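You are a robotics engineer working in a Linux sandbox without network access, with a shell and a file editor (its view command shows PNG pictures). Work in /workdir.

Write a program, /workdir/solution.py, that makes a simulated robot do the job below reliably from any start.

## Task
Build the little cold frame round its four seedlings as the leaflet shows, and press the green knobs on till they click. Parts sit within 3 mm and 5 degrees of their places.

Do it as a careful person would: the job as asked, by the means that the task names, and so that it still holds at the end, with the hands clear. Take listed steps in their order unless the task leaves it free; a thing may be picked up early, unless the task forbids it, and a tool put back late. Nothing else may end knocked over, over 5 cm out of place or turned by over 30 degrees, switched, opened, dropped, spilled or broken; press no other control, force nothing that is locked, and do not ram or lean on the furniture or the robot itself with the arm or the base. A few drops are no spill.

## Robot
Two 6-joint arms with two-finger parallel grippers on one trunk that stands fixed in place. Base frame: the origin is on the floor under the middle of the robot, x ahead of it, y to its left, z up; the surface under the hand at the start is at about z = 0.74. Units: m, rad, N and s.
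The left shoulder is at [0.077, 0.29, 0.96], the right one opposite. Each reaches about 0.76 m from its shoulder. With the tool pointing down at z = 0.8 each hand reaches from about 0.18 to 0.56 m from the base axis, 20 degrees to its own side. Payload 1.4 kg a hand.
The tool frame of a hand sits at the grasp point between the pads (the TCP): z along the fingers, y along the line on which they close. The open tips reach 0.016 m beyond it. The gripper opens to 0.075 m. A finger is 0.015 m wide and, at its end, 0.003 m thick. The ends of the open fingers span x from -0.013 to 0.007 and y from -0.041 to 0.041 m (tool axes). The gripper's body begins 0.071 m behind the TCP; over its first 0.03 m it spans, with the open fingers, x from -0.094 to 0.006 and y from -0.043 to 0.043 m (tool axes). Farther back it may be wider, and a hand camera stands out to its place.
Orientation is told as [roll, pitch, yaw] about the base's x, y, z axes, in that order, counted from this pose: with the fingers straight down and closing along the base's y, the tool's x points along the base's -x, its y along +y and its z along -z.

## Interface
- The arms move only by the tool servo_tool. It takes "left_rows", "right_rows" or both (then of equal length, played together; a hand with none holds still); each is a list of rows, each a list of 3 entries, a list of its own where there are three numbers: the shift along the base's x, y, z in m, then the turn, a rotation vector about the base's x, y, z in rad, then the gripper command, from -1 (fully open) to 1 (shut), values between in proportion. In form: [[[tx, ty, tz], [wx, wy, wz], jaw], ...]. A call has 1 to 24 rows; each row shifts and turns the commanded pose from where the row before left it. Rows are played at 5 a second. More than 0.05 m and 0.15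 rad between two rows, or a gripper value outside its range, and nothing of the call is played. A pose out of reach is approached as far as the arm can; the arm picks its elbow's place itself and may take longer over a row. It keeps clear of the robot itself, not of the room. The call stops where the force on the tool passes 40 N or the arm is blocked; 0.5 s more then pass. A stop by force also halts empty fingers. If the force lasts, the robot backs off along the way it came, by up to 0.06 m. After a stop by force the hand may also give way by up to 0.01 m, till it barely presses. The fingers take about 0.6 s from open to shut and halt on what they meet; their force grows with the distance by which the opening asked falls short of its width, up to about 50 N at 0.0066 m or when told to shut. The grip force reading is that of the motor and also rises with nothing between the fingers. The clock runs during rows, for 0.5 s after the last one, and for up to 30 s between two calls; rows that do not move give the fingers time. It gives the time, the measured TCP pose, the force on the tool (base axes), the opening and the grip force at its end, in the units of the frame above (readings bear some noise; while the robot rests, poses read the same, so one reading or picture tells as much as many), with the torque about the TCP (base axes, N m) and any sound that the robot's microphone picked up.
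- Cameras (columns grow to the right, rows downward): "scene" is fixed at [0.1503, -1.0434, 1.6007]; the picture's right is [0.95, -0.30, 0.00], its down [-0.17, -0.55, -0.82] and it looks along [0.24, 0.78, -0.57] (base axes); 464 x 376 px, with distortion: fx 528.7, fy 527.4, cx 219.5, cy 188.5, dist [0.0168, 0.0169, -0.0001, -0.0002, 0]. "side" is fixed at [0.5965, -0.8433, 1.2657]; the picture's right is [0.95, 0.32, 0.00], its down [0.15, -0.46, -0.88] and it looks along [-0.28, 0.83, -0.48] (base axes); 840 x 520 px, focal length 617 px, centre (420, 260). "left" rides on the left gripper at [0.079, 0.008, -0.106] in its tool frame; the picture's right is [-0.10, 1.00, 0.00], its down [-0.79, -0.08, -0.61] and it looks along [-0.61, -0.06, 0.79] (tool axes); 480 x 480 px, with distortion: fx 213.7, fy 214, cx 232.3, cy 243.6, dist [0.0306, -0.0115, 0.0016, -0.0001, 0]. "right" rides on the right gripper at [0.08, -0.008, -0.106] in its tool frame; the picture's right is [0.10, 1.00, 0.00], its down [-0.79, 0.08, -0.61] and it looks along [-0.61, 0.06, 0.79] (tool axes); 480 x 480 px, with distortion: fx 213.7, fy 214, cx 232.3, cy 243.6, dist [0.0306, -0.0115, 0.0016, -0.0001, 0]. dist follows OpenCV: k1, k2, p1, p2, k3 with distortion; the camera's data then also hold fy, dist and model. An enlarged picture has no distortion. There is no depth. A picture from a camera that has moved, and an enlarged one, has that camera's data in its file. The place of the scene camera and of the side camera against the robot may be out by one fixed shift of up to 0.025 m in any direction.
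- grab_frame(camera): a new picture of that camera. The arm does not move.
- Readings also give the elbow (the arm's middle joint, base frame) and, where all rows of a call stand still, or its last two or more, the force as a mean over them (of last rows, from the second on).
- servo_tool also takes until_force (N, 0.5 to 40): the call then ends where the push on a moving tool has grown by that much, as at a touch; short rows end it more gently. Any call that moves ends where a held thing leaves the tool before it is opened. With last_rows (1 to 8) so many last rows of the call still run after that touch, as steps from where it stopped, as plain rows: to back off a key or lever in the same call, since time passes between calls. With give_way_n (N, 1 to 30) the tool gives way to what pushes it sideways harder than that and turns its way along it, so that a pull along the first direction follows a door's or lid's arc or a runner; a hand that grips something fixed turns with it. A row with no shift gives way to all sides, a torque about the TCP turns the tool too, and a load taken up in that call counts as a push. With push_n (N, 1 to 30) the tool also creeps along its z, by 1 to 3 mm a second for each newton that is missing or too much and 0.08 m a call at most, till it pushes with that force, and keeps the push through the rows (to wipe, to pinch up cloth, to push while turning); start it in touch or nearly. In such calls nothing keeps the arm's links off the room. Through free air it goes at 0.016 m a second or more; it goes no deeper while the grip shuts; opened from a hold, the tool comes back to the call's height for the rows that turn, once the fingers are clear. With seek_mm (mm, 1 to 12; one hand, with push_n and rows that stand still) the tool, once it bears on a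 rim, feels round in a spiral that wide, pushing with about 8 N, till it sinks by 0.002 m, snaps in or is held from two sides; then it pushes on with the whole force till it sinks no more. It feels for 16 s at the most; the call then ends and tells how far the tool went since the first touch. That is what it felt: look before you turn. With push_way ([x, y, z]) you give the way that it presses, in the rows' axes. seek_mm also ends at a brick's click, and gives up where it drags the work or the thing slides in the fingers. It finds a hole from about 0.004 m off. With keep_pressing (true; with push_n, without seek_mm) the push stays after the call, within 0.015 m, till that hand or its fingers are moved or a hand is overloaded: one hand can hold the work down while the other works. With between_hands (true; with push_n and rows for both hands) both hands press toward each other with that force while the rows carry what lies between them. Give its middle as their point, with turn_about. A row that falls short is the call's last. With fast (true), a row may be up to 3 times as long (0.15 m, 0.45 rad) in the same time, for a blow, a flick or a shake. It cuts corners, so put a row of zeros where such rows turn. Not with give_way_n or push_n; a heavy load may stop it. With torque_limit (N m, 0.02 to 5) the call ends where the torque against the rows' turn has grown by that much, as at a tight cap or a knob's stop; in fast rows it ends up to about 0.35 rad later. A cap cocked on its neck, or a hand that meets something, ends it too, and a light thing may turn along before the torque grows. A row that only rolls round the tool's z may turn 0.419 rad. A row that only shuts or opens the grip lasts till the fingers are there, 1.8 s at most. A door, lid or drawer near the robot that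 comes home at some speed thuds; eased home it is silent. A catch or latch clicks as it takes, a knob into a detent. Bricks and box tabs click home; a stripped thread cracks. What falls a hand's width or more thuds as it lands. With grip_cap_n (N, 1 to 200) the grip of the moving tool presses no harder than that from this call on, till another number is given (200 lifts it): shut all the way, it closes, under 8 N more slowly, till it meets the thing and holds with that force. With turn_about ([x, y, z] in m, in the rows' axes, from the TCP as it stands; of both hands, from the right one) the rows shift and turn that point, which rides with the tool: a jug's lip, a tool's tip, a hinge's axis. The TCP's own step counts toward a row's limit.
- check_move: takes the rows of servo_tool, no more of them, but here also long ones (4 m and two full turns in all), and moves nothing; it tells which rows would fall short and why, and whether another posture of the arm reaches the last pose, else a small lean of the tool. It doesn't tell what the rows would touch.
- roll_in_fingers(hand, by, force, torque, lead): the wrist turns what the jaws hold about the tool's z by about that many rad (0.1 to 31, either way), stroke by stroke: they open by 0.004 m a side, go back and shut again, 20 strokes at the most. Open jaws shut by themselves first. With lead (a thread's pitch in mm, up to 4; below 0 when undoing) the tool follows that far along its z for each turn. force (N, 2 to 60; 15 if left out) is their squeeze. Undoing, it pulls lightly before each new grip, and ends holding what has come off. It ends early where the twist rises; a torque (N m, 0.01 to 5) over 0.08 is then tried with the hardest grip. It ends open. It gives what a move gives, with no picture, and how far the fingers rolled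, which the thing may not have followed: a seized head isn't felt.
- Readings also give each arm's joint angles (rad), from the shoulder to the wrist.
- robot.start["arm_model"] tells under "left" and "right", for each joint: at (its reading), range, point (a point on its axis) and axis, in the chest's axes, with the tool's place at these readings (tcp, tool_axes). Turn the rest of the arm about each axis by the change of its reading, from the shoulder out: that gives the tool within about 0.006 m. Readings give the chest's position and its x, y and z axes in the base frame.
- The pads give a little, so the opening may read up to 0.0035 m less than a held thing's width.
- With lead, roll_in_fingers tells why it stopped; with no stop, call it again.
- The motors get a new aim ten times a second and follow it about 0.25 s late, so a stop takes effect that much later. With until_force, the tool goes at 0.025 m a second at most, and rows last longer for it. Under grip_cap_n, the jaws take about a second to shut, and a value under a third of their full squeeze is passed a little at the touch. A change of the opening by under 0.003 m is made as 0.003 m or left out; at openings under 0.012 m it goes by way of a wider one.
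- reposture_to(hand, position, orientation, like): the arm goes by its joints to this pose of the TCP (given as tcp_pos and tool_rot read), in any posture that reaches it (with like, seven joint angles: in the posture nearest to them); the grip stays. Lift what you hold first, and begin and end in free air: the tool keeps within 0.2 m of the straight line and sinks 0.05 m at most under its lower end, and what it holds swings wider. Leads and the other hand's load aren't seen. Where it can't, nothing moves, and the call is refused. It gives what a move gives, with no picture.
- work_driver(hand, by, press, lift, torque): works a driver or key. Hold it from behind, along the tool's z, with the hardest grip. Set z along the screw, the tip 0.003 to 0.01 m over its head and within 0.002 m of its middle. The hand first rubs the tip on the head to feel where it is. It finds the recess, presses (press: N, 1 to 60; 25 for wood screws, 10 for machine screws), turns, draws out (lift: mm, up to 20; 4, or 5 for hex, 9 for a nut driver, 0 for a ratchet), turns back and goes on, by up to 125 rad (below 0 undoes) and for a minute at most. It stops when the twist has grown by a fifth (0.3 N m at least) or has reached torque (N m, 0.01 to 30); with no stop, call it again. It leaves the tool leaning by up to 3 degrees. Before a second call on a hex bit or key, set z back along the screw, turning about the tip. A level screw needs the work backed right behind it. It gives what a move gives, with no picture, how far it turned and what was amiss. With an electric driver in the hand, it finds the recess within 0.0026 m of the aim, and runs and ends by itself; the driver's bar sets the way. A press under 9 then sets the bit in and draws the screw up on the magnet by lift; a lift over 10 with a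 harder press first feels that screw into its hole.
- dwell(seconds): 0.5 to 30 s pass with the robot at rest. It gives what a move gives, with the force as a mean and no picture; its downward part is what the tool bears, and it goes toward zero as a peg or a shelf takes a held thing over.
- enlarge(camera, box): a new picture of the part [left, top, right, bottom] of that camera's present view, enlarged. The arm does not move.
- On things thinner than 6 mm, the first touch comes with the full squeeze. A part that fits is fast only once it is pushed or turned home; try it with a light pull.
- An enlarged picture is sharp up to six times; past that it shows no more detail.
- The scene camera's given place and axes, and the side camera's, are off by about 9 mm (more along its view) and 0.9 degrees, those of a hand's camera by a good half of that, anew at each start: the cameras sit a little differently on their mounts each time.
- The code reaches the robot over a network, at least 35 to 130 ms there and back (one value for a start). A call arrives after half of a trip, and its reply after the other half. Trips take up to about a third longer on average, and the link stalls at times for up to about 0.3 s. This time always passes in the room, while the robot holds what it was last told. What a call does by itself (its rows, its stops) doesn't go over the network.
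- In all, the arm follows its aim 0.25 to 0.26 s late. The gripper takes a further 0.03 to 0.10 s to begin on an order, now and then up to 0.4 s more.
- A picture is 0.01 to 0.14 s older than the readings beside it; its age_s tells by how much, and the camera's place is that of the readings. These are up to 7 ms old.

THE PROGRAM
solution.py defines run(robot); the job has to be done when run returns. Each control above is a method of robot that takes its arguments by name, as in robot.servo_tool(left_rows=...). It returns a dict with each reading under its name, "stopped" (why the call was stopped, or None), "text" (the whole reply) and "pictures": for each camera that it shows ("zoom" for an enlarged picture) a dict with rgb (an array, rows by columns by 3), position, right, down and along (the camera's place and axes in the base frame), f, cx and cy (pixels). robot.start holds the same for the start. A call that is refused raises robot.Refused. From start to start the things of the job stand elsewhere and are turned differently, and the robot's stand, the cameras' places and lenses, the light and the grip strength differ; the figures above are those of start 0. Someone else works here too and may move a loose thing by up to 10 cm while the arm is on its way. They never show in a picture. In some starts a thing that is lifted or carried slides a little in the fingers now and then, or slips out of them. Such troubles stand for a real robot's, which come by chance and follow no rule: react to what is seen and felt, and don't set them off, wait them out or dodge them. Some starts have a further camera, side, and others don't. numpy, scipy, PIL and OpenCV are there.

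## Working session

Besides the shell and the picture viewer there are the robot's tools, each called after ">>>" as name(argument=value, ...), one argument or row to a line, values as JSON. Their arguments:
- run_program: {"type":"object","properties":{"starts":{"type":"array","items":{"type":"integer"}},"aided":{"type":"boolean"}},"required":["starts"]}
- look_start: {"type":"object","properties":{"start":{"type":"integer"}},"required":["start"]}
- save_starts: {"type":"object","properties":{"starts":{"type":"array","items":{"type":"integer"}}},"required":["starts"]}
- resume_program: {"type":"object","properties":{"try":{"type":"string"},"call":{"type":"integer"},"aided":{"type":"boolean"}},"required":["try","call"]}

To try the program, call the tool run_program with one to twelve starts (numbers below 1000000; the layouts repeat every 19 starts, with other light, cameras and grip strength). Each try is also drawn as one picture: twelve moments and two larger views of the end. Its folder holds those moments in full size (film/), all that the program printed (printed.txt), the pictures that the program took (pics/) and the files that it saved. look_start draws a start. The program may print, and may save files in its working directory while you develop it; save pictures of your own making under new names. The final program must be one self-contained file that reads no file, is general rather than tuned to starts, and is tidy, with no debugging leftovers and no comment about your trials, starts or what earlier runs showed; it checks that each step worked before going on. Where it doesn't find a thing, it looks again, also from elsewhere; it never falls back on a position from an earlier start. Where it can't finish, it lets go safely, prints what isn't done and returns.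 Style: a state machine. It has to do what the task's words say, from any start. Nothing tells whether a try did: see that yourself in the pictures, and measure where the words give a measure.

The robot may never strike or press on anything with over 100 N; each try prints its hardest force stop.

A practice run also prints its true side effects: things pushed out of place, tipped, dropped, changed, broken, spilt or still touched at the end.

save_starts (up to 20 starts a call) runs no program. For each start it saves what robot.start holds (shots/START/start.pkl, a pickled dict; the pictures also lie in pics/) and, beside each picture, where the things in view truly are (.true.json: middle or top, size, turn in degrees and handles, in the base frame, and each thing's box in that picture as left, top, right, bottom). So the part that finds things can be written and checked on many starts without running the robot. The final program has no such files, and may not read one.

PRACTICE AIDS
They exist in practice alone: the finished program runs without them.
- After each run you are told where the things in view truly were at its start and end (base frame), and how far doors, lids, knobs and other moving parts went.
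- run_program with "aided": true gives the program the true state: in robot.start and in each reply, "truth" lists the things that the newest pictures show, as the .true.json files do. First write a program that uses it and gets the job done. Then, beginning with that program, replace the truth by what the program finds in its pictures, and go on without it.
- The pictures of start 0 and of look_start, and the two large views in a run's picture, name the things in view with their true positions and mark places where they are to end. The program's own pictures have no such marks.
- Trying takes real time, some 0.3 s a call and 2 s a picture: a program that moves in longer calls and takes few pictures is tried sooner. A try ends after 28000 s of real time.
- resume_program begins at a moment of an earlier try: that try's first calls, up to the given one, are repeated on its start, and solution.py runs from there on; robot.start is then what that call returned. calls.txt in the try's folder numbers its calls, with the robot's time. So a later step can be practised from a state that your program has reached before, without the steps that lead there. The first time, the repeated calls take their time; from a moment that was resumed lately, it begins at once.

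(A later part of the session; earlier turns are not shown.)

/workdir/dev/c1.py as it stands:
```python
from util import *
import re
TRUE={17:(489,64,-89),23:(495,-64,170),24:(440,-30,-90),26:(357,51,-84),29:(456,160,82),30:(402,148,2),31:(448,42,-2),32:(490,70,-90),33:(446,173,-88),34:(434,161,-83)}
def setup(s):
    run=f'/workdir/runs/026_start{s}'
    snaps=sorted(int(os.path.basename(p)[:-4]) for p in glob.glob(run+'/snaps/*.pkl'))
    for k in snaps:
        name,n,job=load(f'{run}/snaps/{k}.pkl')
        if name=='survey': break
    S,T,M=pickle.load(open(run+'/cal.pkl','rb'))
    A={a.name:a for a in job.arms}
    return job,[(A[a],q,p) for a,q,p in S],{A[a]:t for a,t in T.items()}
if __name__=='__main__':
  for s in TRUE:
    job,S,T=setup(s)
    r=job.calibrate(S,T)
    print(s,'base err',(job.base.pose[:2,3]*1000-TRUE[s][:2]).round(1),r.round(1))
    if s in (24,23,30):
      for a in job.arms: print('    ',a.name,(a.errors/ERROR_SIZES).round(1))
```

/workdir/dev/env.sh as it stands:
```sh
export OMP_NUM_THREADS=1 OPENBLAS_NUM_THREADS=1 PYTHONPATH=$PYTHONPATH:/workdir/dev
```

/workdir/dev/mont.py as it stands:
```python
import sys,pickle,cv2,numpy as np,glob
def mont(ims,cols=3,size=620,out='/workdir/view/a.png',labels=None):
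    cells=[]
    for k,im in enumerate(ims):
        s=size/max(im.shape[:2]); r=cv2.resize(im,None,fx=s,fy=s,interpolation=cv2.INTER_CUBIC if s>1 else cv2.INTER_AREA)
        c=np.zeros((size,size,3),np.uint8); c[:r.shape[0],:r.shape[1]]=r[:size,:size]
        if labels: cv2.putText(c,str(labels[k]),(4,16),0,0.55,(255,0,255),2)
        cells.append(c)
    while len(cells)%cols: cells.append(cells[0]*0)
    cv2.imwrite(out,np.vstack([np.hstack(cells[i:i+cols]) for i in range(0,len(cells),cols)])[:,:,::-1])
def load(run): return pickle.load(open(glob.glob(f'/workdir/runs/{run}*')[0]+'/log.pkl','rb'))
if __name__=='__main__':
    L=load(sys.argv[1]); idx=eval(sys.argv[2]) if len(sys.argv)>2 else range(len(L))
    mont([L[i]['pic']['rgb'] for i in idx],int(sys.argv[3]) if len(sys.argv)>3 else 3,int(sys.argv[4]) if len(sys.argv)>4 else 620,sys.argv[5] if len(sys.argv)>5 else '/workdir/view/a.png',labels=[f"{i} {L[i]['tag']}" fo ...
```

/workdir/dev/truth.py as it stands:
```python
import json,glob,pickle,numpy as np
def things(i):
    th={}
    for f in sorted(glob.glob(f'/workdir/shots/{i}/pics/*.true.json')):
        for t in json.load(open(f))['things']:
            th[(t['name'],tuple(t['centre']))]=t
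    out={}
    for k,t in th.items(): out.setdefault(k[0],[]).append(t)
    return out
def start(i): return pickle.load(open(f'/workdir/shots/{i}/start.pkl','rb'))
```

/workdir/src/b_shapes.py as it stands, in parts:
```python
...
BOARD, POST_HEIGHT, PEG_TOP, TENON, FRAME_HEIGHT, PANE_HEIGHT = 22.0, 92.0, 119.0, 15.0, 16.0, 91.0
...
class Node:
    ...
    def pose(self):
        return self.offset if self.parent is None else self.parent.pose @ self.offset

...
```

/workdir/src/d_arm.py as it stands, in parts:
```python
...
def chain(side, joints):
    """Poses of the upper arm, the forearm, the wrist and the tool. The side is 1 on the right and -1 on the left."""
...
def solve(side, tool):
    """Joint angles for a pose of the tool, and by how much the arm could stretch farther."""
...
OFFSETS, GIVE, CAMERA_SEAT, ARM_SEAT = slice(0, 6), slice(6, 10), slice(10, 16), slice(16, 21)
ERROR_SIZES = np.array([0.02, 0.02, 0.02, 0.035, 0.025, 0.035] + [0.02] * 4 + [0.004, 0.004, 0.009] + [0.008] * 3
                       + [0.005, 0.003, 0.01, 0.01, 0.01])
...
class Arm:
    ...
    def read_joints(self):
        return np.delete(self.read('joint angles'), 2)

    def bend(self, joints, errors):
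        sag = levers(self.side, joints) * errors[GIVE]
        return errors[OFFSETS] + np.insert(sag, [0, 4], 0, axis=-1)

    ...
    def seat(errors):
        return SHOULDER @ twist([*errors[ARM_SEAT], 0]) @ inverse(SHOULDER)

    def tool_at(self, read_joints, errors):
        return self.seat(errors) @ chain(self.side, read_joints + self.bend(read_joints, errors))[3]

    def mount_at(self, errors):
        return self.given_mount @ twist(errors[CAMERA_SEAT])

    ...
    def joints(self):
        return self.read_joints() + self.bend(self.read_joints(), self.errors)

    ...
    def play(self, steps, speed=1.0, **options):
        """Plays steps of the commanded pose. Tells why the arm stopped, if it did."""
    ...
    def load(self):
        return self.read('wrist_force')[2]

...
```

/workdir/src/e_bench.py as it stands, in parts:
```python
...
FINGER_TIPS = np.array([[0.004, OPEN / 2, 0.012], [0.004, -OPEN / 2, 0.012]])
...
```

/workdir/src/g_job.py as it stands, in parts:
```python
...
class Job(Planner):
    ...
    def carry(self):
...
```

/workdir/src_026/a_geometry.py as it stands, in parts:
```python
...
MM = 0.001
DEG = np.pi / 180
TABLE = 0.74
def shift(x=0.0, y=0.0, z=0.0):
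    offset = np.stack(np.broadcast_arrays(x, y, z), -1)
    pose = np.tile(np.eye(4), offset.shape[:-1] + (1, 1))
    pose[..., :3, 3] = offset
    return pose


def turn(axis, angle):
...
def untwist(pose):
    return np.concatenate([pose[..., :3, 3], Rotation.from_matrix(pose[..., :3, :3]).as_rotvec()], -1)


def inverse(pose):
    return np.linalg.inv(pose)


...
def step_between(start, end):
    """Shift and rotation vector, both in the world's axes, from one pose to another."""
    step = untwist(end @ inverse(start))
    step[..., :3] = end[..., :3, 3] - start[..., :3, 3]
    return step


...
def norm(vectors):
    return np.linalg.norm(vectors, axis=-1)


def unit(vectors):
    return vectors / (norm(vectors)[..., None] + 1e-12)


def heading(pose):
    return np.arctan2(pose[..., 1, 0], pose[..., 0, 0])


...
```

>>> run_program(
  starts=[24,110,23,32],
)

```text
start 24: the program ran to its end; ended at 124 s after 102 calls; force stops 0; side effects: none; picture: runs/032_start24/film.png
truly, at the start (base frame, m): frame base middle [0.44, -0.03, 0.751], turned -90.0 degrees; potted seedling middle [0.284, -0.124, 0.776], turned -68.0 degrees; potted seedling middle [0.322, -0.463, 0.776], turned 125.0 degrees; potted seedling middle [0.575, -0.082, 0.776], turned -176.0 degrees; potted seedling middle [0.563, -0.484, 0.776], turned 11.0 degrees; corner post middle [0.549, -0.187, 0.814], turned 177.0 degrees; corner post middle [0.546, -0.243, 0.814], turned 87.0 degrees; corner post middle [0.543, -0.299, 0.814], turned 177.0 degrees; corner post middle [0.54, -0.355, 0.814], turned 87.0 degrees; short pane middle [0.491, 0.2, 0.791], turned -54.0 degrees; short pane middle [0.523, 0.223, 0.791], turned -54.0 degrees; long pane middle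 [0.555, 0.247, 0.791], turned -54.0 degrees; long pane middle [0.588, 0.27, 0.791], turned -54.0 degrees; top frame middle [0.325, 0.225, 0.748], turned -90.0 degrees; frame lid middle [0.314, -0.225, 0.755], turned -119.0 degrees; frame lid middle [0.441, -0.247, 0.755], turned 173.0 degrees
truly, at the end (base frame, m): frame base middle [0.44, -0.03, 0.751], turned -90.0 degrees; potted seedling middle [0.284, -0.124, 0.776], turned -68.0 degrees; potted seedling middle [0.322, -0.463, 0.776], turned 125.0 degrees; potted seedling middle [0.575, -0.082, 0.776], turned -176.0 degrees; potted seedling middle [0.563, -0.484, 0.776], turned 11.0 degrees; corner post middle [0.549, -0.187, 0.814], turned 177.0 degrees; corner post middle [0.546, -0.243, 0.814], turned 87.0 degrees; corner post middle [0.543, -0.299, 0.814], turned 177.0 degrees; corner post middle [0.54, -0.355, 0.814], turned 87.0 degrees; short pane middle [0.491, 0.2, 0.791], turned -54.0 degrees; short pane middle [0.523, 0.223, 0.791], turned -54.0 degrees; long pane middle [0.555, 0.247, 0.791], turned -54.0 degrees; long pane middle [0.588, 0.27, 0.791], turned -54.0 degrees; top frame middle [0.325, 0.225, 0.748], turned -90.0 degrees; frame lid middle [0.314, -0.225, 0.755], turned -119.0 degrees; frame lid middle [0.441, -0.247, 0.755], turned 173.0 degrees
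done {'pot': 0, 'post': 0, 'short pane': 0, 'long pane': 0, 'frame': 0, 'knob': 0, 'lid': 0} real 124 cpu 23

start 110: the program ran to its end; ended at 135 s after 103 calls; force stops 0; side effects: none; picture: runs/032_start110/film.png
truly, at the start (base frame, m): frame base middle [0.434, 0.161, 0.751], turned -83.0 degrees; potted seedling middle [0.752, -0.027, 0.776], turned -171.0 degrees; potted seedling middle [0.453, -0.103, 0.776], turned -23.0 degrees; potted seedling middle [0.427, -0.193, 0.776], turned -155.0 degrees; potted seedling middle [0.391, -0.326, 0.776], turned 97.0 degrees; corner post middle [0.543, -0.02, 0.814], turned 175.0 degrees; corner post middle [0.538, -0.076, 0.814], turned 85.0 degrees; corner post middle [0.534, -0.132, 0.814], turned 175.0 degrees; corner post middle [0.529, -0.187, 0.814], turned 85.0 degrees; short pane middle [0.496, 0.446, 0.791], turned -81.0 degrees; short pane middle [0.536, 0.452, 0.791], turned -81.0 degrees; long pane middle [0.575, 0.459, 0.791], turned -81.0 degrees; long pane middle [0.615, 0.465, 0.791], turned -81.0 degrees; top frame middle [0.355, 0.484, 0.748], turned -93.0 degrees; frame lid middle [0.317, -0.03, 0.755], turned -91.0 degrees; frame lid middle [0.302, -0.171, 0.755], turned -82.0 degrees
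truly, at the end (base frame, m): frame base middle [0.434, 0.161, 0.751], turned -83.0 degrees; potted seedling middle [0.752, -0.027, 0.776], turned -171.0 degrees; potted seedling middle [0.453, -0.103, 0.776], turned -23.0 degrees; potted seedling middle [0.427, -0.193, 0.776], turned -155.0 degrees; potted seedling middle [0.391, -0.326, 0.776], turned 97.0 degrees; corner post middle [0.543, -0.02, 0.814], turned 175.0 degrees; corner post middle [0.538, -0.076, 0.814], turned 85.0 degrees; corner post middle [0.534, -0.132, 0.814], turned 175.0 degrees; corner post middle [0.529, -0.187, 0.814], turned 85.0 degrees; short pane middle [0.496, 0.446, 0.791], turned -81.0 degrees; short pane middle [0.536, 0.452, 0.791], turned -81.0 degrees; long pane middle [0.575, 0.459, 0.791], turned -81.0 degrees; long pane middle [0.615, 0.465, 0.791], turned -81.0 degrees; top frame middle [0.355, 0.484, 0.748], turned -93.0 degrees; frame lid middle [0.317, -0.03, 0.755], turned -91.0 degrees; frame lid middle [0.302, -0.171, 0.755], turned -82.0 degrees
done {'pot': 0, 'post': 0, 'short pane': 0, 'long pane': 0, 'frame': 0, 'knob': 0, 'lid': 0} real 128 cpu 21

start 23: the program ran to its end; ended at 203 s after 146 calls; force stops 0; side effects: none; picture: runs/032_start23/film.png
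truly, at the start (base frame, m): frame base middle [0.495, -0.064, 0.751], turned 170.0 degrees; potted seedling middle [0.29, -0.175, 0.776], turned 77.0 degrees; potted seedling middle [0.412, -0.44, 0.776], turned 84.0 degrees; potted seedling middle [0.589, -0.512, 0.776], turned 102.0 degrees; potted seedling middle [0.471, -0.286, 0.776], turned -92.0 degrees; corner post middle [0.54, -0.211, 0.814], turned 180.0 degrees; corner post middle [0.54, -0.267, 0.814], turned 90.0 degrees; corner post middle [0.54, -0.323, 0.814], turned 180.0 degrees; corner post middle [0.54, -0.379, 0.814], turned 90.0 degrees; short pane middle [0.492, 0.261, 0.791], turned -87.0 degrees; short pane middle [0.532, 0.263, 0.791], turned -87.0 degrees; long pane middle [0.572, 0.265, 0.791], turned -87.0 degrees; long pane middle [0.612, 0.267, 0.791], turned -87.0 degrees; top frame middle [0.374, 0.246, 0.748], turned -89.0 degrees; frame lid middle [0.363, -0.278, 0.755], turned -64.0 degrees; frame lid middle [0.315, -0.446, 0.755], turned -8.0 degrees
truly, at the end (base frame, m): frame base middle [0.495, -0.064, 0.751], turned 170.0 degrees; potted seedling middle [0.29, -0.175, 0.776], turned 77.0 degrees; potted seedling middle [0.412, -0.44, 0.776], turned 84.0 degrees; potted seedling middle [0.589, -0.512, 0.776], turned 102.0 degrees; potted seedling middle [0.471, -0.286, 0.776], turned -92.0 degrees; corner post middle [0.54, -0.211, 0.814], turned 180.0 degrees; corner post middle [0.54, -0.267, 0.814], turned 90.0 degrees; corner post middle [0.54, -0.323, 0.814], turned 180.0 degrees; corner post middle [0.54, -0.379, 0.814], turned 90.0 degrees; short pane middle [0.492, 0.261, 0.791], turned -87.0 degrees; short pane middle [0.532, 0.263, 0.791], turned -87.0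 degrees; long pane middle [0.572, 0.265, 0.791], turned -87.0 degrees; long pane middle [0.612, 0.267, 0.791], turned -87.0 degrees; top frame middle [0.374, 0.246, 0.748], turned -89.0 degrees; frame lid middle [0.363, -0.278, 0.755], turned -64.0 degrees; frame lid middle [0.315, -0.446, 0.755], turned -8.0 degrees
40 wake trouble: the arms are not calibrated
done {'pot': 0, 'post': 0, 'short pane': 0, 'long pane': 0, 'frame': 0, 'knob': 0, 'lid': 0} real 184 cpu 36

start 32: the program ran to its end; ended at 123 s after 102 calls; force stops 0; side effects: none; picture: runs/032_start32/film.png
truly, at the start (base frame, m): frame base middle [0.49, 0.07, 0.751], turned -90.0 degrees; potted seedling middle [0.643, 0.119, 0.776], turned -116.0 degrees; potted seedling middle [0.513, -0.332, 0.776], turned 133.0 degrees; potted seedling middle [0.5, -0.095, 0.776], turned 61.0 degrees; potted seedling middle [0.412, -0.395, 0.776], turned 104.0 degrees; corner post middle [0.599, -0.12, 0.814], turned -175.0 degrees; corner post middle [0.604, -0.176, 0.814], turned 95.0 degrees; corner post middle [0.609, -0.232, 0.814], turned -175.0 degrees; corner post middle [0.614, -0.288, 0.814], turned 95.0 degrees; short pane middle [0.544, 0.353, 0.791], turned -82.0 degrees; short pane middle [0.584, 0.359, 0.791], turned -82.0 degrees; long pane middle [0.623, 0.364, 0.791], turned -82.0 degrees; long pane middle [0.663, 0.37, 0.791], turned -82.0 degrees; top frame middle [0.409, 0.366, 0.748], turned -91.0 degrees; frame lid middle [0.359, -0.125, 0.755], turned -82.0 degrees; frame lid middle [0.383, -0.25, 0.755], turned -142.0 degrees
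truly, at the end (base frame, m): frame base middle [0.49, 0.07, 0.751], turned -90.0 degrees; potted seedling middle [0.643, 0.119, 0.776], turned -116.0 degrees; potted seedling middle [0.513, -0.332, 0.776], turned 133.0 degrees; potted seedling middle [0.5, -0.095, 0.776], turned 61.0 degrees; potted seedling middle [0.412, -0.395, 0.776], turned 104.0 degrees; corner post middle [0.599, -0.12, 0.814], turned -175.0 degrees; corner post middle [0.604, -0.176, 0.814], turned 95.0 degrees; corner post middle [0.609, -0.232, 0.814], turned -175.0 degrees; corner post middle [0.614, -0.288, 0.814], turned 95.0 degrees; short pane middle [0.544, 0.353, 0.791], turned -82.0 degrees; short pane middle [0.584, 0.359, 0.791], turned -82.0 degrees; long pane middle [0.623, 0.364, 0.791], turned -82.0 degrees; long pane middle [0.663, 0.37, 0.791], turned -82.0 degrees; top frame middle [0.409, 0.366, 0.748], turned -91.0 degrees; frame lid middle [0.359, -0.125, 0.755], turned -82.0 degrees; frame lid middle [0.383, -0.25, 0.755], turned -142.0 degrees
done {'pot': 0, 'post': 0, 'short pane': 0, 'long pane': 0, 'frame': 0, 'knob': 0, 'lid': 0} real 122 cpu 23
```

```bash
cd /workdir; for s in 24 110 23 32; do echo == $s; grep -E "(left|right) [0-9]+ \[" runs/032_start$s/trace.txt | cut -c13-200; for a in l r; do grep " P $a " runs/032_start$s/trace.txt | sed -E 's/.* P (.) ([0-9.]+) .*along ([-0-9.]+) side.*across ([-0-9.]+).*/\2:\3/' | sort | tr '\n' ' '; echo; done; done; grep " P " runs/032_start24/trace.txt | sort -k5 | head -8; grep calibrate runs/032_start23/trace.txt
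```

```text
== 24
left 15 [-5.6, 5.6, 17.7, 86.4, 3.2, 28.8, 4.4, -0.9, -17.7, 6.8, -4.4, 4.5, -7.8, -5.0, -2.4, -6.4, 0.7, 0.9, -3.1, 7.8, -4.7]
right 15 [0.9, 2.7, 4.3, 64.9, -25.8, -44.2, 9.5, 10.2, 9.9, 13.1, 0.5, 1.1, -11.0, 10.5, 4.9, -0.6, -0.7, -0.9, -5.3, -6.1, -8.8]
0.447:-3.4 0.473:-0.9 0.497:-1.6 0.506:-4.4 0.538:-4.4 0.648:-7.3 0.709:-5.3 0.766:-6.6 0.798:-9.1 0.820:0.5 0.827:-7.8 0.922:0.5 0.941:1.0 1.047:1.0 1.075:0.9 
0.278:-6.4 0.454:-5.1 0.536:-1.2 0.543:-8.9 0.569:-10.6 0.648:-1.5 0.681:-3.1 0.766:-0.9 0.768:-0.7 0.894:-0.7 0.925:-0.8 0.955:-0.7 1.004:-1.0 1.030:-0.5 1.058:-0.6 
== 110
left 15 [6.6, 0.9, 7.1, 21.9, 11.1, -9.2, 14.5, 11.0, 4.9, 11.5, 1.0, 1.1, -11.5, 9.0, -2.5, -0.8, -0.9, -0.9, -1.1, 1.8, -7.6]
right 15 [-2.5, -0.4, -0.7, 52.6, -0.3, -38.0, 30.0, 17.3, 13.3, 7.6, 3.6, 3.8, 1.0, -0.7, 6.3, 0.7, 0.9, 0.9, -5.5, -3.2, -14.0]
0.356:-5.2 0.396:-3.7 0.482:-2.0 0.557:-0.9 0.579:-2.9 0.635:-1.5 0.691:-1.6 0.703:-1.3 0.775:-1.4 0.829:-1.2 0.909:-0.5 0.970:-0.3 0.993:-0.6 1.025:0.8 1.045:-0.9 
0.429:-2.0 0.489:1.0 0.504:-4.2 0.532:0.4 0.557:0.2 0.654:-2.9 0.682:1.2 0.761:-0.1 0.799:-0.8 0.831:0.6 0.880:1.1 0.929:0.3 0.956:0.1 1.009:0.9 1.080:0.1 
== 23
left 15 [-10.7, -5.4, 1.5, 62.6, 27.1, -22.7, 15.5, 4.4, 8.6, 9.3, 1.0, -2.1, 0.5, 16.2, -1.5, -0.8, 3.2, -0.1, -3.2, -1.1, -3.0]
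right 15 [21.3, 7.5, 4.0, -18.7, 3.2, 15.1, 2.9, 3.5, 5.8, 5.3, -0.4, -1.4, -6.8, -2.6, -1.4, 0.6, -3.2, 0.1, -1.3, -4.4, -10.0]
0.428:-3.4 0.475:-1.8 0.511:-3.3 0.532:-1.2 0.588:-0.4 0.623:-1.8 0.682:-1.3 0.693:-0.9 0.773:-1.9 0.834:-1.0 0.878:-1.1 0.922:-1.1 0.983:-0.3 1.058:-0.2 1.068:-0.4 
0.414:-0.1 0.452:-0.5 0.459:-0.4 0.529:0.3 0.595:0.3 0.668:-0.6 0.679:0.3 0.784:-0.5 0.803:0.0 0.812:-0.6 0.892:-0.2 0.909:-0.4 0.963:-0.8 1.026:-1.1 1.059:-0.1 
== 32
left 15 [-8.3, -4.2, -5.1, 49.5, 15.6, 1.0, 16.1, 2.2, -1.6, 2.7, -3.0, -1.7, -11.0, -7.5, -4.0, 2.6, 2.8, 0.1, -4.2, 4.4, -0.2]
right 15 [19.5, 2.8, 1.9, -15.0, 24.7, 45.2, -11.5, 2.6, -0.8, 20.3, 0.3, 0.4, -0.3, 1.4, -9.3, 2.6, -2.8, -0.1, -0.6, -4.2, 1.0]
0.318:-6.6 0.422:-1.3 0.468:-1.9 0.555:-1.1 0.602:-1.5 0.688:-0.1 0.693:-0.2 0.714:0.1 0.813:0.1 0.846:0.1 0.890:0.2 0.923:1.1 0.998:0.3 1.070:0.8 1.073:0.1 
0.435:1.3 0.466:0.9 0.468:-0.3 0.515:-1.3 0.532:-0.0 0.611:-0.6 0.682:-0.2 0.777:-0.1 0.792:-0.4 0.871:0.5 0.883:-1.6 0.930:-0.2 0.962:-1.6 1.058:0.3 1.103:0.8 
 101  120.2 P r 0.278 [0.82 0.81 0.28 1.45 1.7  1.51] along -6.4 side 1.7 across 0.3 pitch -0.32 [-0.4 -0.1  0.4]
  60   82.5 P l 0.447 [1.03 0.96 0.45 1.43 1.88 1.  ] along -3.4 side -3.6 across 1.7 pitch -0.62 [-0.5 -0.1 -0.3]
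  99  118.5 P r 0.454 [0.94 0.96 0.45 1.4  2.   1.62] along -5.1 side 1.5 across 0.4 pitch 0.50 [0.2 0.1 0.2]
  66   87.1 P l 0.473 [1.32 0.96 0.47 1.47 2.4  1.84] along -0.9 side 1.2 across -0.3 pitch 0.03 [ 0.1  0.1 -0.4]
  62   83.5 P l 0.497 [1.09 0.93 0.5  1.44 1.92 0.98] along -1.6 side 0.4 across -1.9 pitch -0.42 [ 0.3 -0.2  0.3]
  58   81.2 P l 0.506 [0.86 0.87 0.51 1.42 1.83 0.99] along -4.4 side -2.0 across 2.5 pitch -0.30 [-0.2 -0.2  0.6]
  97  117.2 P r 0.536 [1.1  0.93 0.54 1.38 2.22 1.78] along -1.2 side 0.1 across 0.1 pitch 0.19 [ 0.  -0.1 -0.1]
  56   79.9 P l 0.538 [0.84 0.73 0.54 1.42 1.59 1.03] along -4.4 side -2.8 across 3.0 pitch -0.15 [ 0.  -0.1  0.2]
  20   24.3   calibrate [1.1 1.3 0.7 0.9] [484.46 -61.06]
  29   40.2   calibrate [1.1 1.3 0.8 0.9 0.5 0.7] [491.31 -56.65]
  39   54.6   calibrate [1.1 1.3 0.8 0.9 1.7 1.6 0.7 1.3 1.7 1.2 2. ] [491.56 -56.16]
  40   59.7 TROUBLE the arms are not calibrated
  48   67.5   calibrate [0.6 0.7] [484.61 -56.07]
  58   80.6   calibrate [2.6 1.7 1.  1.  0.6 1.5 1.2] [483.33 -58.71]
  60   85.8   calibrate [2.6 1.9 0.5 1.3 0.7 1.5 1.2 1.8] [483.61 -58.88]
  69  101.1   calibrate [2.6 2.  0.5 1.3 0.7 1.5 1.2 1.8 0.7 0.8] [490.51 -54.75]
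  79  114.4   calibrate [2.6 2.  0.5 1.3 0.7 1.5 1.2 1.8 1.  1.5 0.9 1.8 0.9 2.  1.7] [490.68 -54.38]
  81  119.5   calibrate [2.6 2.  0.5 1.3 0.7 1.5 1.2 1.8 1.1 1.6 1.  1.8 0.9 2.  1.7 1.2] [490.7  -54.45]
```

```bash
cd /workdir/dev; . ./env.sh; cat > c7.py <<'E'
from util import *
rows=[]
for s in (24,110,23,32):
    run=f'/workdir/runs/032_start{s}'
    p=max(glob.glob(run+'/snaps/*.pkl'),key=lambda p:int(os.path.basename(p)[:-4])); job=load(p)[2]; A={a.name:a for a in job.arms}
    for a,q,p in pickle.load(open(run+'/play.pkl','rb')):
        arm=A[a]; cam=arm.tool_at(q,arm.errors)@arm.mount; st=step_between(cam,job.base.pose@inverse(p))
        upper,fore,wrist,tool=chain(arm.side,q); u=unit(wrist[:3,3]-upper[:3,3])
        true=arm.tool_at(q,arm.errors)
        rows.append((s,a[0],st[:3]@u*1000,q,norm((tool-upper)[:3,3]),norm((true-upper)[:3,3]),(true-tool)[:3,3]@u*1000,norm((true-tool)[:3,3])*1000,tool[:3,3]))
for r in sorted(rows,key=lambda r:r[:3]):
    if r[0]==24 or r[2]<-2: print(r[0],r[1],'%5.1f'%r[2],r[3],'dist read %.3f true %.3f  err along %.1f abs %.1f'%r[4:8],r[8])
E
python c7.py
```

```text
23 l  -3.4 [1.04 0.86 0.43 1.45 2.01 1.34] dist read 0.510 true 0.495  err along -16.6 abs 21.1 [ 0.35 -0.14  1.03]
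23 l  -3.3 [ 0.9   0.84  0.51  1.45  1.56 -0.65] dist read 0.474 true 0.461  err along -13.9 abs 19.2 [ 0.38 -0.07  1.01]
24 l  -9.1 [0.09 0.97 0.8  1.36 0.55 0.18] dist read 0.453 true 0.439  err along -13.8 abs 14.4 [0.49 0.11 0.97]
24 l  -7.8 [0.14 0.86 0.83 1.29 0.71 0.45] dist read 0.462 true 0.446  err along -16.1 abs 16.4 [0.5  0.1  0.99]
24 l  -7.2 [0.57 0.9  0.65 1.29 1.31 0.65] dist read 0.490 true 0.468  err along -24.2 abs 24.4 [ 0.45 -0.03  0.96]
24 l  -6.5 [ 0.48  0.77  0.77  1.41  1.13 -1.2 ] dist read 0.459 true 0.434  err along -26.2 abs 26.8 [0.47 0.05 0.98]
24 l  -5.2 [0.63 0.81 0.71 1.25 1.34 0.82] dist read 0.493 true 0.472  err along -24.6 abs 24.9 [ 0.43 -0.06  0.99]
24 l  -4.3 [0.86 0.87 0.51 1.42 1.83 0.99] dist read 0.492 true 0.469  err along -26.1 abs 26.3 [ 0.4  -0.08  1.  ]
24 l  -4.3 [0.84 0.73 0.54 1.42 1.59 1.03] dist read 0.490 true 0.467  err along -25.7 abs 25.8 [ 0.37 -0.09  1.06]
24 l  -3.3 [1.03 0.96 0.45 1.43 1.88 1.  ] dist read 0.500 true 0.477  err along -26.7 abs 27.0 [ 0.34 -0.14  0.97]
24 l  -1.6 [1.09 0.93 0.5  1.44 1.92 0.98] dist read 0.490 true 0.467  err along -26.6 abs 26.8 [ 0.32 -0.14  0.97]
24 l  -0.9 [1.32 0.96 0.47 1.47 2.4  1.84] dist read 0.524 true 0.504  err along -25.1 abs 25.8 [ 0.28 -0.19  1.  ]
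24 l   0.4 [ 1.24  0.75  0.82  1.42  1.94 -1.51] dist read 0.467 true 0.445  err along -25.7 abs 26.0 [ 0.31 -0.12  1.  ]
24 l   0.5 [0.78 0.64 0.92 1.44 1.92 0.56] dist read 0.402 true 0.379  err along -23.0 abs 24.3 [0.38 0.03 0.99]
24 l   0.9 [0.71 0.64 1.07 1.14 1.7  0.64] dist read 0.443 true 0.419  err along -26.5 abs 26.8 [ 0.41 -0.01  0.95]
24 l   1.0 [1.03 0.69 0.94 1.48 2.   1.47] dist read 0.420 true 0.397  err along -24.8 abs 25.5 [ 0.31 -0.06  0.97]
24 l   1.0 [0.95 0.65 1.05 1.26 2.1  0.75] dist read 0.426 true 0.403  err along -25.0 abs 25.5 [ 0.36 -0.03  0.96]
24 r -10.6 [ 0.22  0.9   0.57  1.44  1.1  -1.17] dist read 0.486 true 0.470  err along -16.8 abs 17.3 [ 0.54 -0.15  0.97]
24 r  -8.9 [ 0.14  0.71  0.54  1.41  1.32 -0.82] dist read 0.483 true 0.466  err along -17.6 abs 18.2 [ 0.54 -0.22  1.06]
24 r  -6.5 [0.82 0.81 0.28 1.45 1.7  1.51] dist read 0.537 true 0.517  err along -23.6 abs 24.4 [0.41 0.11 1.1 ]
24 r  -5.1 [0.94 0.96 0.45 1.4  2.   1.62] dist read 0.531 true 0.512  err along -23.5 abs 24.3 [0.41 0.13 0.98]
24 r  -3.1 [0.6  0.72 0.68 1.41 1.45 0.62] dist read 0.455 true 0.436  err along -19.8 abs 20.5 [0.42 0.   1.02]
24 r  -1.5 [0.83 0.76 0.65 1.45 1.73 0.92] dist read 0.460 true 0.440  err along -21.3 abs 21.9 [0.38 0.06 1.01]
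24 r  -1.2 [1.1  0.93 0.54 1.38 2.22 1.78] dist read 0.530 true 0.511  err along -23.2 abs 24.4 [0.37 0.16 0.98]
24 r  -1.0 [1.02 0.67 1.   1.21 2.08 1.4 ] dist read 0.470 true 0.450  err along -23.1 abs 23.6 [0.35 0.09 0.97]
24 r  -0.9 [0.91 0.78 0.77 1.47 1.98 1.16] dist read 0.442 true 0.422  err along -21.0 abs 21.7 [0.37 0.05 0.97]
24 r  -0.8 [0.58 0.59 0.93 1.28 1.35 0.62] dist read 0.441 true 0.423  err along -19.7 abs 20.4 [0.4  0.   1.02]
24 r  -0.7 [0.55 0.65 0.95 1.21 1.42 0.85] dist read 0.460 true 0.441  err along -20.6 abs 21.1 [ 0.43 -0.    0.99]
24 r  -0.7 [0.79 0.73 0.89 1.42 2.06 0.92] dist read 0.423 true 0.403  err along -19.7 abs 20.5 [ 0.4  -0.02  0.97]
24 r  -0.7 [0.96 0.83 0.77 1.39 2.02 1.08] dist read 0.459 true 0.439  err along -21.6 abs 22.0 [0.36 0.07 0.95]
24 r  -0.6 [0.74 0.58 1.06 1.41 2.04 0.92] dist read 0.393 true 0.373  err along -19.1 abs 20.5 [ 0.39 -0.06  0.98]
24 r  -0.5 [0.67 0.59 1.03 1.2  1.56 0.81] dist read 0.445 true 0.425  err along -21.2 abs 21.7 [0.4  0.01 0.99]
32 l  -6.6 [ 0.06  0.99  0.32  1.47  1.39 -0.55] dist read 0.494 true 0.486  err along -10.3 abs 12.4 [0.57 0.26 0.99]
110 l  -5.2 [0.56 0.97 0.36 1.43 1.48 1.12] dist read 0.516 true 0.509  err along -9.3 abs 10.0 [ 0.48 -0.03  1.  ]
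110 l  -3.7 [0.78 0.93 0.4  1.45 1.76 1.24] dist read 0.511 true 0.504  err along -9.3 abs 9.9 [ 0.43 -0.08  1.  ]
110 l  -2.9 [0.92 0.66 0.58 1.43 2.03 1.82] dist read 0.514 true 0.507  err along -8.9 abs 9.9 [ 0.4  -0.09  1.1 ]
110 l  -2.0 [0.85 0.88 0.48 1.49 1.82 0.96] dist read 0.479 true 0.471  err along -8.7 abs 9.1 [ 0.39 -0.07  1.  ]
110 r  -4.2 [0.56 0.96 0.5  1.32 1.11 0.61] dist read 0.505 true 0.493  err along -14.5 abs 15.2 [0.44 0.06 0.99]
110 r  -2.8 [ 0.46  0.91  0.65  1.08  0.95 -0.91] dist read 0.544 true 0.534  err along -13.7 abs 15.2 [0.53 0.01 0.97]
110 r  -2.0 [0.86 0.83 0.43 1.4  1.54 0.68] dist read 0.499 true 0.485  err along -17.1 abs 17.5 [0.37 0.11 1.04]
```

```bash
cd /workdir/dev; . ./env.sh; python c1.py; for s in 24 110 23 32; do grep calibrate ../runs/032_start$s/trace.txt | tail -1 | sed 's/.*\] \[/[/'; done
```

```text
17 base err [ 6.8 -2.8] [2.  2.2 0.5 1.7 0.6 1.  2.  2.5 2.4 0.5 1.5 1.9 2.7 1.2]
23 base err [-4.3  9.2] [2.8 3.1 0.7 1.7 1.2 1.2 1.  3.1 1.2 1.2 2.  0.9 1.7 1.5 1.6 1. ]
     left [-0.6 -0.3 -0.1  1.8  1.  -0.6  0.7  0.6  0.5  0.5  0.3 -0.6  0.1  1.9 -0.2 -0.1  0.6 -0.1 -0.4  0.3 -0.4]
     right [ 1.   0.2  0.1 -0.4  0.   0.4  0.8  0.1  0.1  0.7 -0.2 -0.3 -0.8 -0.2  0.   0.2 -0.6  0.1 -0.2 -0.4 -1.2]
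24 base err [-18.4   1.7] [1.1 3.1 3.4 2.1 3.4 6.3 0.9 2.1 2.2 2.1 0.8 3.5 1.5 1.1]
     left [-0.3  0.4  0.9  2.5  0.1  0.8  0.  -0.1 -1.2  0.4 -1.1  1.2 -0.9 -0.4 -0.2 -0.7  0.1  0.3 -0.4  0.8 -0.5]
     right [ 0.   0.4 -0.1  2.  -1.  -1.4 -0.1  0.2  0.3  0.6  0.2  0.2 -1.2  1.2  0.5  0.1 -0.1 -0.3 -0.7 -0.7 -0.6]
26 base err [-8.4  0.1] [1.5 1.7 1.1 2.  2.1 2.  1.3 1.1 2.2 1.9 1.3 1.5 1.  0.7]
29 base err [-6.5  0.5] [1.1 1.7 1.6 2.1 1.7 2.6 1.8 1.1 2.3 1.1 1.8 3.3]
30 base err [ 1.1 -9.4] [1.2 1.4 2.6 2.8 4.2 1.8 2.2 2.2 1.8 1.5 3.2 2.3 0.9 1.5]
     left [ 0.6 -0.   0.  -1.  -2.4 -0.3  0.7 -0.7 -0.5  0.2  1.   1.  -0.3 -1.5 -0.8  1.  -0.7  1.5 -0.4  0.6 -1. ]
     right [-1.1  0.2  0.2  1.7 -0.3  1.3  0.3  0.1  0.1  0.8 -1.8  1.1  0.1 -0.1  0.  -0.5  0.7 -1.5 -0.6 -1.1 -0.9]
31 base err [-9.3  2.4] [0.4 1.8 2.6 2.2 1.1 2.4 2.5 1.4 0.9 1.8 1.6 1.1]
32 base err [-3.7  6.2] [2.6 2.3 2.6 1.  2.3 1.6 2.2 1.2 1.2 2.4 1.1 0.8 2.3 1. ]
33 base err [-4.1  4.8] [2.  0.9 1.1 0.9 1.7 2.3 1.  1.8 1.4 1.3 1.9 2.8 3.4 2.3]
34 base err [-8.3 -2. ] [3.2 1.4 1.7 1.6 1.5 2.5 1.3 1.8 2.  1.9 0.6 1.1 0.9 3.1]
[421.07 -28.51]
[425.58 159.51]
[490.7  -54.45]
[486.24  76.26]
```

```bash
cd /workdir/dev; . ./env.sh; cat > c8.py <<'E'
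from c1 import *
def base_of(x,y,a): return shift(x*MM,y*MM,TABLE+BOARD*MM)@turn('z',a*DEG)
def solo(arm,S,tips,base,sizes,free_base=False):
    q=np.array([s[0] for s in S]); P=np.array([s[1] for s in S])
    def mis(v):
        e=v*sizes
        r=untwist(inverse(base)@arm.tool_at(q,e)@arm.mount_at(e)@P)/([.8*MM]*3+[.15*DEG]*3)
        return np.r_[r.ravel(),((carry(arm.mount_at(e),tips)-FINGER_TIPS)/(.2*MM)).ravel(),v]
    s=least_squares(mis,np.zeros(len(sizes)),loss='soft_l1',f_scale=2.5,x_scale='jac')
    return s.x*sizes,s.fun[:6*len(S)].reshape(-1,6)*([.8]*3+[.15]*3)
if __name__=='__main__':
    job,S,T=setup(24); D=pickle.load(open('/workdir/runs/027_start24/play.pkl','rb'))
    st=pickle.load(open('/workdir/shots/24/start.pkl','rb'))
    base=base_of(440,-30,-90); base=base@turn('z',np.pi*(base[:2,0]@job.base.pose[:2,0]<0))
    for a in job.arms:
        SS=[(q,p) for n,q,p in D if n==a.name and q[2]>1.0]
        for name,ch in (('wide',{}),('no rot',{19:1e-6,20:1e-6})):
            sizes=ERROR_SIZES.copy(); sizes[16:19]=.03
            for k,v in ch.items(): sizes[k]=v
            e,r=solo(a,SS,T[a],base,sizes)
            q0=np.delete(st[a.name+'_joint angles'],2)
            print(a.name,name,(e*1000).round(1),r.std(0))
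            print('    tcp err at start',step_between(chain(a.side,q0)[3],a.tool_at(q0,e))*1000,q0)
E
python c8.py
```

```text
left wide [  1.1  -7.1   5.5 101.3   0.5  28.6  23.2   0.1  50.7  92.9  -4.5   4.8  -7.9  -3.1  -0.8  -7.5  24.4   0.5  -8.5   7.   -8.5] [1.03 0.96 0.56 0.12 0.1  0.15]
    tcp err at start [  0.79 -10.52   1.33 -30.19  90.2   27.6 ] [-0.38  0.09  1.71  1.34  1.58 -0.38]
left no rot [ -2.9 -10.7   3.3 102.2   5.9  28.8  29.3   0.3  63.4  78.8  -4.2   4.8  -7.9  -3.6  -5.3  -2.2  23.6  -0.6  -6.1   0.   -0. ] [1.3  1.27 1.05 0.14 0.14 0.15]
    tcp err at start [ -0.31  -9.69  -0.5  -31.14  97.65  31.31] [-0.38  0.09  1.71  1.34  1.58 -0.38]
right wide [ -5.    2.    3.   67.7 -24.3 -46.3  19.4   9.5  40.4  91.2   0.8   1.  -11.    9.8   3.6   0.7  17.4   0.   -5.4  -2.9 -12.7] [0.88 0.77 0.5  0.1  0.09 0.14]
    tcp err at start [-0.15 -3.39 -0.08  2.67 71.03 40.32] [0.25 0.18 1.57 1.39 1.56 0.24]
right no rot [ -7.5  -6.    0.9  70.5 -19.9 -47.3  19.8   6.2  45.5  11.    0.7   0.9 -11.1   9.2   5.5  -2.9  17.    0.8  -4.1  -0.   -0. ] [1.12 0.97 1.04 0.12 0.18 0.16]
    tcp err at start [-0.04 -4.12 -0.77  3.51 74.86 39.16] [0.25 0.18 1.57 1.39 1.56 0.24]
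```

```bash
cd /workdir/dev; . ./env.sh; cat > c9.py <<'E'
from c8 import *
TRUE[110]=TRUE[34]
def setup2(run):
    run='/workdir/runs/'+run
    for k in sorted(int(os.path.basename(p)[:-4]) for p in glob.glob(run+'/snaps/*.pkl')):
        name,n,job=load(f'{run}/snaps/{k}.pkl')
        if k==0: q0={a.name:a.read_joints() for a in job.arms}
        if name=='survey': break
    S,T,M=pickle.load(open(run+'/cal.pkl','rb'))
    return job,S,T,q0
if __name__=='__main__':
  for s in (24,110,23,32):
    job,S,T,q0=setup2(f'032_start{s}'); F=pickle.load(open(f'/workdir/runs/032_start{s}/play.pkl','rb'))
    D=S+F+(pickle.load(open('/workdir/runs/027_start24/play.pkl','rb')) if s==24 else [])
    base=base_of(*TRUE[s][:2],heading(job.base.pose)/DEG)
    for a in job.arms:
        SS=[(q,p) for n,q,p in D if n==a.name and q[2]>.9]
        sizes=ERROR_SIZES.copy(); sizes[16:19]=.03; sizes[GIVE]=.03,.03,.05,.08
        e,r=solo(a,SS,T[a.name],base,sizes)
        print(s,a.name,(e*1000).round(1),r.std(0))
        print('    tcp err at start',step_between(chain(a.side,q0[a.name])[3],a.tool_at(q0[a.name],e))*1000,q0[a.name])
        e0=e.copy(); e0[16:19]=0; out=[]
        for n,q,p in D:
            if n==a.name and q[2]<1.0:
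                pred,spare=solve(a.side,inverse(a.seat(e0))@a.tool_at(q,e)); obs,sp2=solve(a.side,inverse(a.seat(e0))@base@inverse(p)@inverse(a.mount_at(e)))
                qb=q+a.bend(q,e)
                out.append((q[2],(pred-qb)[2],(obs-qb)[2],obs[2],spare*1000,sp2*1000))
        if s in (24,110): print(np.array(sorted(out)).T)
E
python c9.py
```

```text
24 left [ -4.7  -6.4   7.3 101.    0.9  28.7  25.4  -5.3  63.9 126.2  -4.5   4.7  -7.8  -3.6  -1.1  -7.4  22.6  -1.7  -8.2   5.8  -9.9] [1.03 1.27 0.54 0.12 0.1  0.15]
    tcp err at start [ -1.71 -11.42   1.09 -32.04  90.16  33.4 ] [-0.38  0.09  1.71  1.34  1.58 -0.38]
[[ 0.45  0.47  0.5   0.51  0.54  0.65  0.71  0.71  0.75  0.77  0.8   0.82  0.83  0.83  0.92  0.94  0.94]
 [-0.21  0.01 -0.26 -0.27 -0.3  -0.41 -0.34 -0.09 -0.16 -0.3  -0.42 -0.04 -0.32 -0.21 -0.12 -0.08 -0.22]
 [-0.1   0.02 -0.14 -0.11 -0.11 -0.12 -0.13 -0.08 -0.12 -0.1  -0.11 -0.04 -0.11 -0.12 -0.11 -0.07 -0.12]
 [ 0.35  0.5   0.37  0.4   0.44  0.54  0.59  0.64  0.63  0.67  0.69  0.78  0.72  0.71  0.82  0.88  0.83]
 [-4.27  3.92 -1.55 -4.23 -1.93 -3.78  1.21  9.44  8.28  3.58  1.28 19.    4.85  9.48 20.89 25.5  15.44]
 [ 0.78  4.18  1.02  1.71  2.54  5.68  7.85 10.29  9.98 12.05 13.28 18.77 14.84 14.42 21.31 26.1  22.41]]
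24 right [  1.    1.5   4.1  68.5 -24.6 -44.6  22.4   3.4  50.4 109.2   0.6   0.9 -10.9   9.9   4.5  -0.6  19.   -2.   -5.6  -2.4 -13.6] [0.85 0.76 0.5  0.1  0.09 0.14]
    tcp err at start [ 0.95 -3.9  -0.06  2.87 70.88 44.61] [0.25 0.18 1.57 1.39 1.56 0.24]
[[ 0.28  0.45  0.54  0.54  0.57  0.6   0.65  0.67  0.68  0.72  0.77  0.77  0.89  0.93  0.95]
 [-0.04 -0.22 -0.05 -0.31 -0.33 -0.36 -0.14 -0.27 -0.2  -0.24 -0.08 -0.08 -0.09 -0.11 -0.12]
 [ 0.16 -0.04 -0.03 -0.12 -0.16 -0.15 -0.1  -0.11 -0.12 -0.14 -0.07 -0.06 -0.07 -0.11 -0.11]
 [ 0.44  0.42  0.51  0.43  0.41  0.45  0.55  0.56  0.57  0.59  0.7   0.71  0.82  0.82  0.85]
 [-4.65 -2.04  3.97 -4.74 -6.64 -3.49  4.9   1.7   3.76  3.87 12.84 13.44 20.95 21.21 22.71]
 [ 2.54  2.16  4.64  2.32  1.85  2.82  6.24  6.56  6.88  7.89 13.7  14.17 21.89 21.85 23.47]]
110 left [  6.    2.2  -3.4  33.1  11.4  -9.8  17.7  13.2  29.2 119.8   1.    1.1 -11.5   8.8  -2.3  -0.5   8.1  -0.2  -3.9  -0.1 -12.7] [0.51 0.52 0.28 0.1  0.07 0.09]
    tcp err at start [  0.01   1.96  -0.14  17.54  24.74 -15.89] [0.16 0.07 1.63 1.44 1.57 0.15]
[[ 0.36  0.4   0.48  0.56  0.58  0.64  0.69  0.7   0.78  0.83  0.91  0.97  0.99]
 [-0.12 -0.16 -0.09 -0.18 -0.01 -0.08 -0.05 -0.06 -0.03 -0.06 -0.05 -0.06 -0.05]
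 [ 0.03  0.02 -0.01 -0.13  0.01 -0.06 -0.04 -0.04 -0.03 -0.06 -0.04 -0.06 -0.04]
 [ 0.39  0.42  0.47  0.43  0.59  0.58  0.65  0.66  0.75  0.77  0.87  0.91  0.95]
 [-3.12 -1.12  1.5   1.15  6.79  6.41 10.24 10.44 16.43 17.7  24.31 28.96 31.34]
 [ 1.37  1.98  3.35  2.23  7.66  7.43 10.79 11.36 16.64 18.12 25.03 28.93 32.02]]
110 right [  2.5   2.7   9.8  46.6  -2.1 -35.2  12.2  16.1   4.5  64.4   4.1   3.7   1.1  -1.4   2.8   0.7  11.8   1.3  -5.1  -4.9 -17. ] [0.6  0.47 0.56 0.06 0.05 0.09]
    tcp err at start [-1.44  6.26 -0.25 23.13 43.4  37.72] [-0.39  0.1   1.81  1.24  1.58 -0.39]
[[ 0.43  0.49  0.5   0.53  0.56  0.64  0.65  0.68  0.71  0.76  0.8   0.83  0.88  0.93  0.96]
 [-0.2  -0.08 -0.28 -0.16 -0.15 -0.17 -0.19 -0.1  -0.04 -0.13 -0.02 -0.1  -0.09 -0.09 -0.09]
 [-0.05 -0.08 -0.05 -0.13 -0.11 -0.07 -0.09 -0.09 -0.05 -0.11 -0.03 -0.09 -0.09 -0.08 -0.08]
 [ 0.39  0.42  0.47  0.41  0.46  0.59  0.58  0.61  0.68  0.67  0.79  0.75  0.81  0.87  0.89]
 [-1.37  2.27 -2.62  1.38  2.08  3.91  3.57  8.39 12.96 10.32 19.75 16.08 20.42 24.33 26.32]
 [ 1.47  2.07  3.37  1.94  3.02  7.78  7.57  8.59 12.26 11.87 19.21 16.96 20.73 25.05 27.05]]
23 left [-11.1  -9.7   5.2  63.6  25.3 -22.2  25.1  -4.9  26.1  68.3   0.9  -2.3   0.5  14.6  -1.   -0.1   8.1  -9.8  -3.8  -0.9  -5. ] [0.66 0.86 0.55 0.04 0.09 0.13]
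    tcp err at start [ -0.41   6.82  -0.78  57.76  35.51 -11.72] [0.62 0.41 1.41 1.32 1.57 0.61]
23 right [ 19.6   3.3   0.4 -12.8   3.9  13.3  11.7   4.9  11.8  42.8  -0.4  -1.6  -6.8  -3.6  -1.5   0.8   1.2  -8.4  -1.9  -2.8  -9.8] [0.58 0.71 0.6  0.08 0.09 0.12]
    tcp err at start [  6.57  -6.53  -0.36  -8.78 -11.18   6.24] [-0.71  0.08  1.82  1.24  1.58 -0.71]
32 left [ -4.3  -0.1  -2.1  44.3  17.2   4.    3.7   2.   26.8  39.8  -3.1  -1.7 -11.   -7.2  -3.4   3.2   6.8  -5.2  -2.8   2.8   0. ] [0.84 1.02 0.32 0.12 0.12 0.14]
    tcp err at start [-3.83 -7.93  0.88 -7.33 45.57  7.96] [-0.59  0.08  1.82  1.24  1.58 -0.59]
32 right [21.2 -2.4 -9.1 -0.4 23.2 50.4  4.7 -7.2 10.  19.   0.1  0.5 -0.3  2.4 -7.8  1.8  2.1 -6.9 -5.4 -6.2 -2.7] [1.11 1.   0.73 0.07 0.09 0.21]
    tcp err at start [  5.13  -4.5    1.3  -32.35  -2.26 -29.55] [-0.56  0.08  1.6   1.46  1.58 -0.56]
```

```bash
cd /workdir/dev; . ./env.sh; cp -r ../src ../src_030; cat ed.py; cat > c10.py <<'E'
from c9 import *
def shifted(side,joints,step,PLAY):
    moved=solve(side,shift(*step)@chain(side,joints)[3])[0]
    ch=moved[...,2:3]-joints[...,2:3]
    return moved+(ch-ch.clip(-PLAY,PLAY))*(0,.49,-1,.51,0,0)
def make(PLAY=.12,ymask=0,start=(4,7,1.5),give=((.018,.004,.03,.07),(.012,.012,.02,.04)),seat=(.015,.007,.01),common=True):
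    sizes=ERROR_SIZES.copy(); mean=0*sizes; sizes[16:19]=seat
    if give: mean[GIVE],sizes[GIVE]=give
    def tool(a,q,e):
        m=np.array([1,ymask,1]); e0=e.copy(); e0[16:19]*=1-m
        return a.seat(e0)@chain(a.side,shifted(a.side,q+a.bend(q,e),e[16:19]*m,PLAY))[3]
    def cal(job,S,T,q0):
        Q={a:(np.array([q for n,q,p in S if n==a.name]),np.array([p for n,q,p in S if n==a.name])) for a in job.arms}
        def un(v): return shift(*v[:2],TABLE+BOARD*MM)@turn('z',v[2]),dict(zip(job.arms,mean+v[3:].reshape(2,-1)*sizes))
        def mis(v):
            base,E=un(v); r=[v[3:]]
            for a in job.arms:
                e=E[a]; r+=[(untwist(inverse(base)@tool(a,Q[a][0],e)@a.mount_at(e)@Q[a][1])/([.8*MM]*3+[.15*DEG]*3)).ravel(),((carry(a.mount_at(e),T[a.name])-FINGER_TIPS)/(.2*MM)).ravel()]
                if start: r+=[(tool(a,q0[a.name],e)-chain(a.side,q0[a.name])[3])[:3,3]/MM/start]
            if common: r+=[np.diff([E[a][17] for a in job.arms])/.002]
            return np.concatenate(r)
        s=least_squares(mis,np.r_[job.base.pose[:2,3],heading(job.base.pose),np.zeros(42)],loss='soft_l1',f_scale=2.5,x_scale='jac')
        return un(s.x)
    return tool,cal
DATA={s:setup2(f'032_start{s}')+(pickle.load(open(f'/workdir/runs/032_start{s}/play.pkl','rb')),) for s in (24,110,23,32)}
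W=pickle.load(open('/workdir/runs/027_start24/play.pkl','rb'))
if __name__=='__main__':
  for name,kw in dict(old=dict(PLAY=9,start=None,give=None,seat=(.005,.003,.01),common=False),give=dict(PLAY=9,start=None,seat=(.005,.003,.01),common=False),new={},nocommon=dict(common=False),y=dict(ymask=1),ync=dict(ymask=1,common=False),p10=dict(PLAY=.1),p08=dict(PLAY=.08),p10y=dict(PLAY=.1,ymask=1),nomean=dict(PLAY=.1,give=((0,0,0,0),(.02,.015,.04,.08)))).items():
    tool,cal=make(**kw); line=''
    for s,(job,S,T,q0,F) in DATA.items():
        base,E=cal(job,S,T,q0); A={a.name:a for a in job.arms}
        for D in [F]+[W]*(s==24):
            r=np.array([norm(step_between(base,tool(A[n],q,E[A[n]])@A[n].mount_at(E[A[n]])@p)[:3]) for n,q,p in D])*1000
            line+=' %.1f/%.1f/%.1f'%tuple(np.percentile(r,[50,90,100]))
        line+=' (%.0f %.0f) |'%tuple(base[:2,3]*1000-TRUE[s][:2])
    print('%-8s'%name,line)
E
python c10.py
```

```text
def sub(p,a,b):
    p='/workdir/src/'+[f for f in __import__('os').listdir('/workdir/src') if f.startswith(p+'_')][0] if len(p)==1 else p
    s=open(p).read(); assert a in s,(p,a); open(p,'w').write(s.replace(a,b))
def cut(p,a,b,new):
    p='/workdir/src/'+[f for f in __import__('os').listdir('/workdir/src') if f.startswith(p+'_')][0] if len(p)==1 else p
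    s=open(p).read(); i=s.index(a); j=s.index(b,i+1) if b else len(s); open(p,'w').write(s[:i]+new+s[j:])
old       2.2/10.2/12.6 1.9/4.5/9.6 (-19 1) | 2.1/4.0/7.3 (-8 -1) | 2.0/2.6/4.1 (-4 10) | 1.9/3.1/9.4 (-4 6) |
give      2.3/10.6/12.0 1.7/3.6/9.5 (-20 2) | 1.8/3.9/7.0 (-9 -1) | 2.1/2.4/4.0 (-5 10) | 1.7/3.1/9.6 (-4 6) |
new       2.2/5.0/6.8 1.5/2.6/4.4 (-1 3) | 1.9/3.4/3.9 (1 -1) | 2.0/2.4/3.7 (-2 0) | 1.5/3.1/10.8 (0 3) |
nocommon  2.2/5.0/6.9 1.5/2.6/4.5 (-1 3) | 1.8/3.4/4.0 (1 -1) | 2.0/2.4/3.7 (-2 0) | 1.5/3.1/10.9 (0 3) |
y         2.4/4.0/6.6 1.5/2.6/4.5 (-1 3) | 1.7/3.5/4.0 (1 -1) | 1.9/2.4/2.7 (-2 0) | 1.5/3.1/10.8 (0 3) |
ync       2.4/4.0/6.7 1.5/2.7/4.5 (-1 3) | 1.7/3.5/4.0 (1 -1) | 1.9/2.5/2.9 (-2 0) | 1.5/3.1/10.9 (0 3) |
p10       2.2/5.0/7.0 1.5/2.9/5.4 (-2 3) | 2.0/3.5/4.1 (0 -2) | 2.0/2.4/3.5 (-2 0) | 1.5/3.1/10.8 (0 3) |
p08       2.2/5.2/8.0 1.5/2.7/6.3 (-4 3) | 2.1/3.6/4.3 (-0 -2) | 2.0/2.5/3.3 (-2 0) | 1.5/3.1/10.5 (-0 3) |
p10y      2.2/4.1/6.6 1.5/2.8/4.7 (-2 4) | 1.8/3.7/4.2 (0 -1) | 2.0/2.6/3.3 (-2 0) | 1.5/3.1/10.8 (0 3) |
nomean    2.3/4.7/7.1 1.7/3.2/6.2 (-2 3) | 2.1/3.7/4.1 (0 -1) | 2.0/2.5/3.6 (-2 1) | 1.9/3.4/10.8 (1 3) |
```

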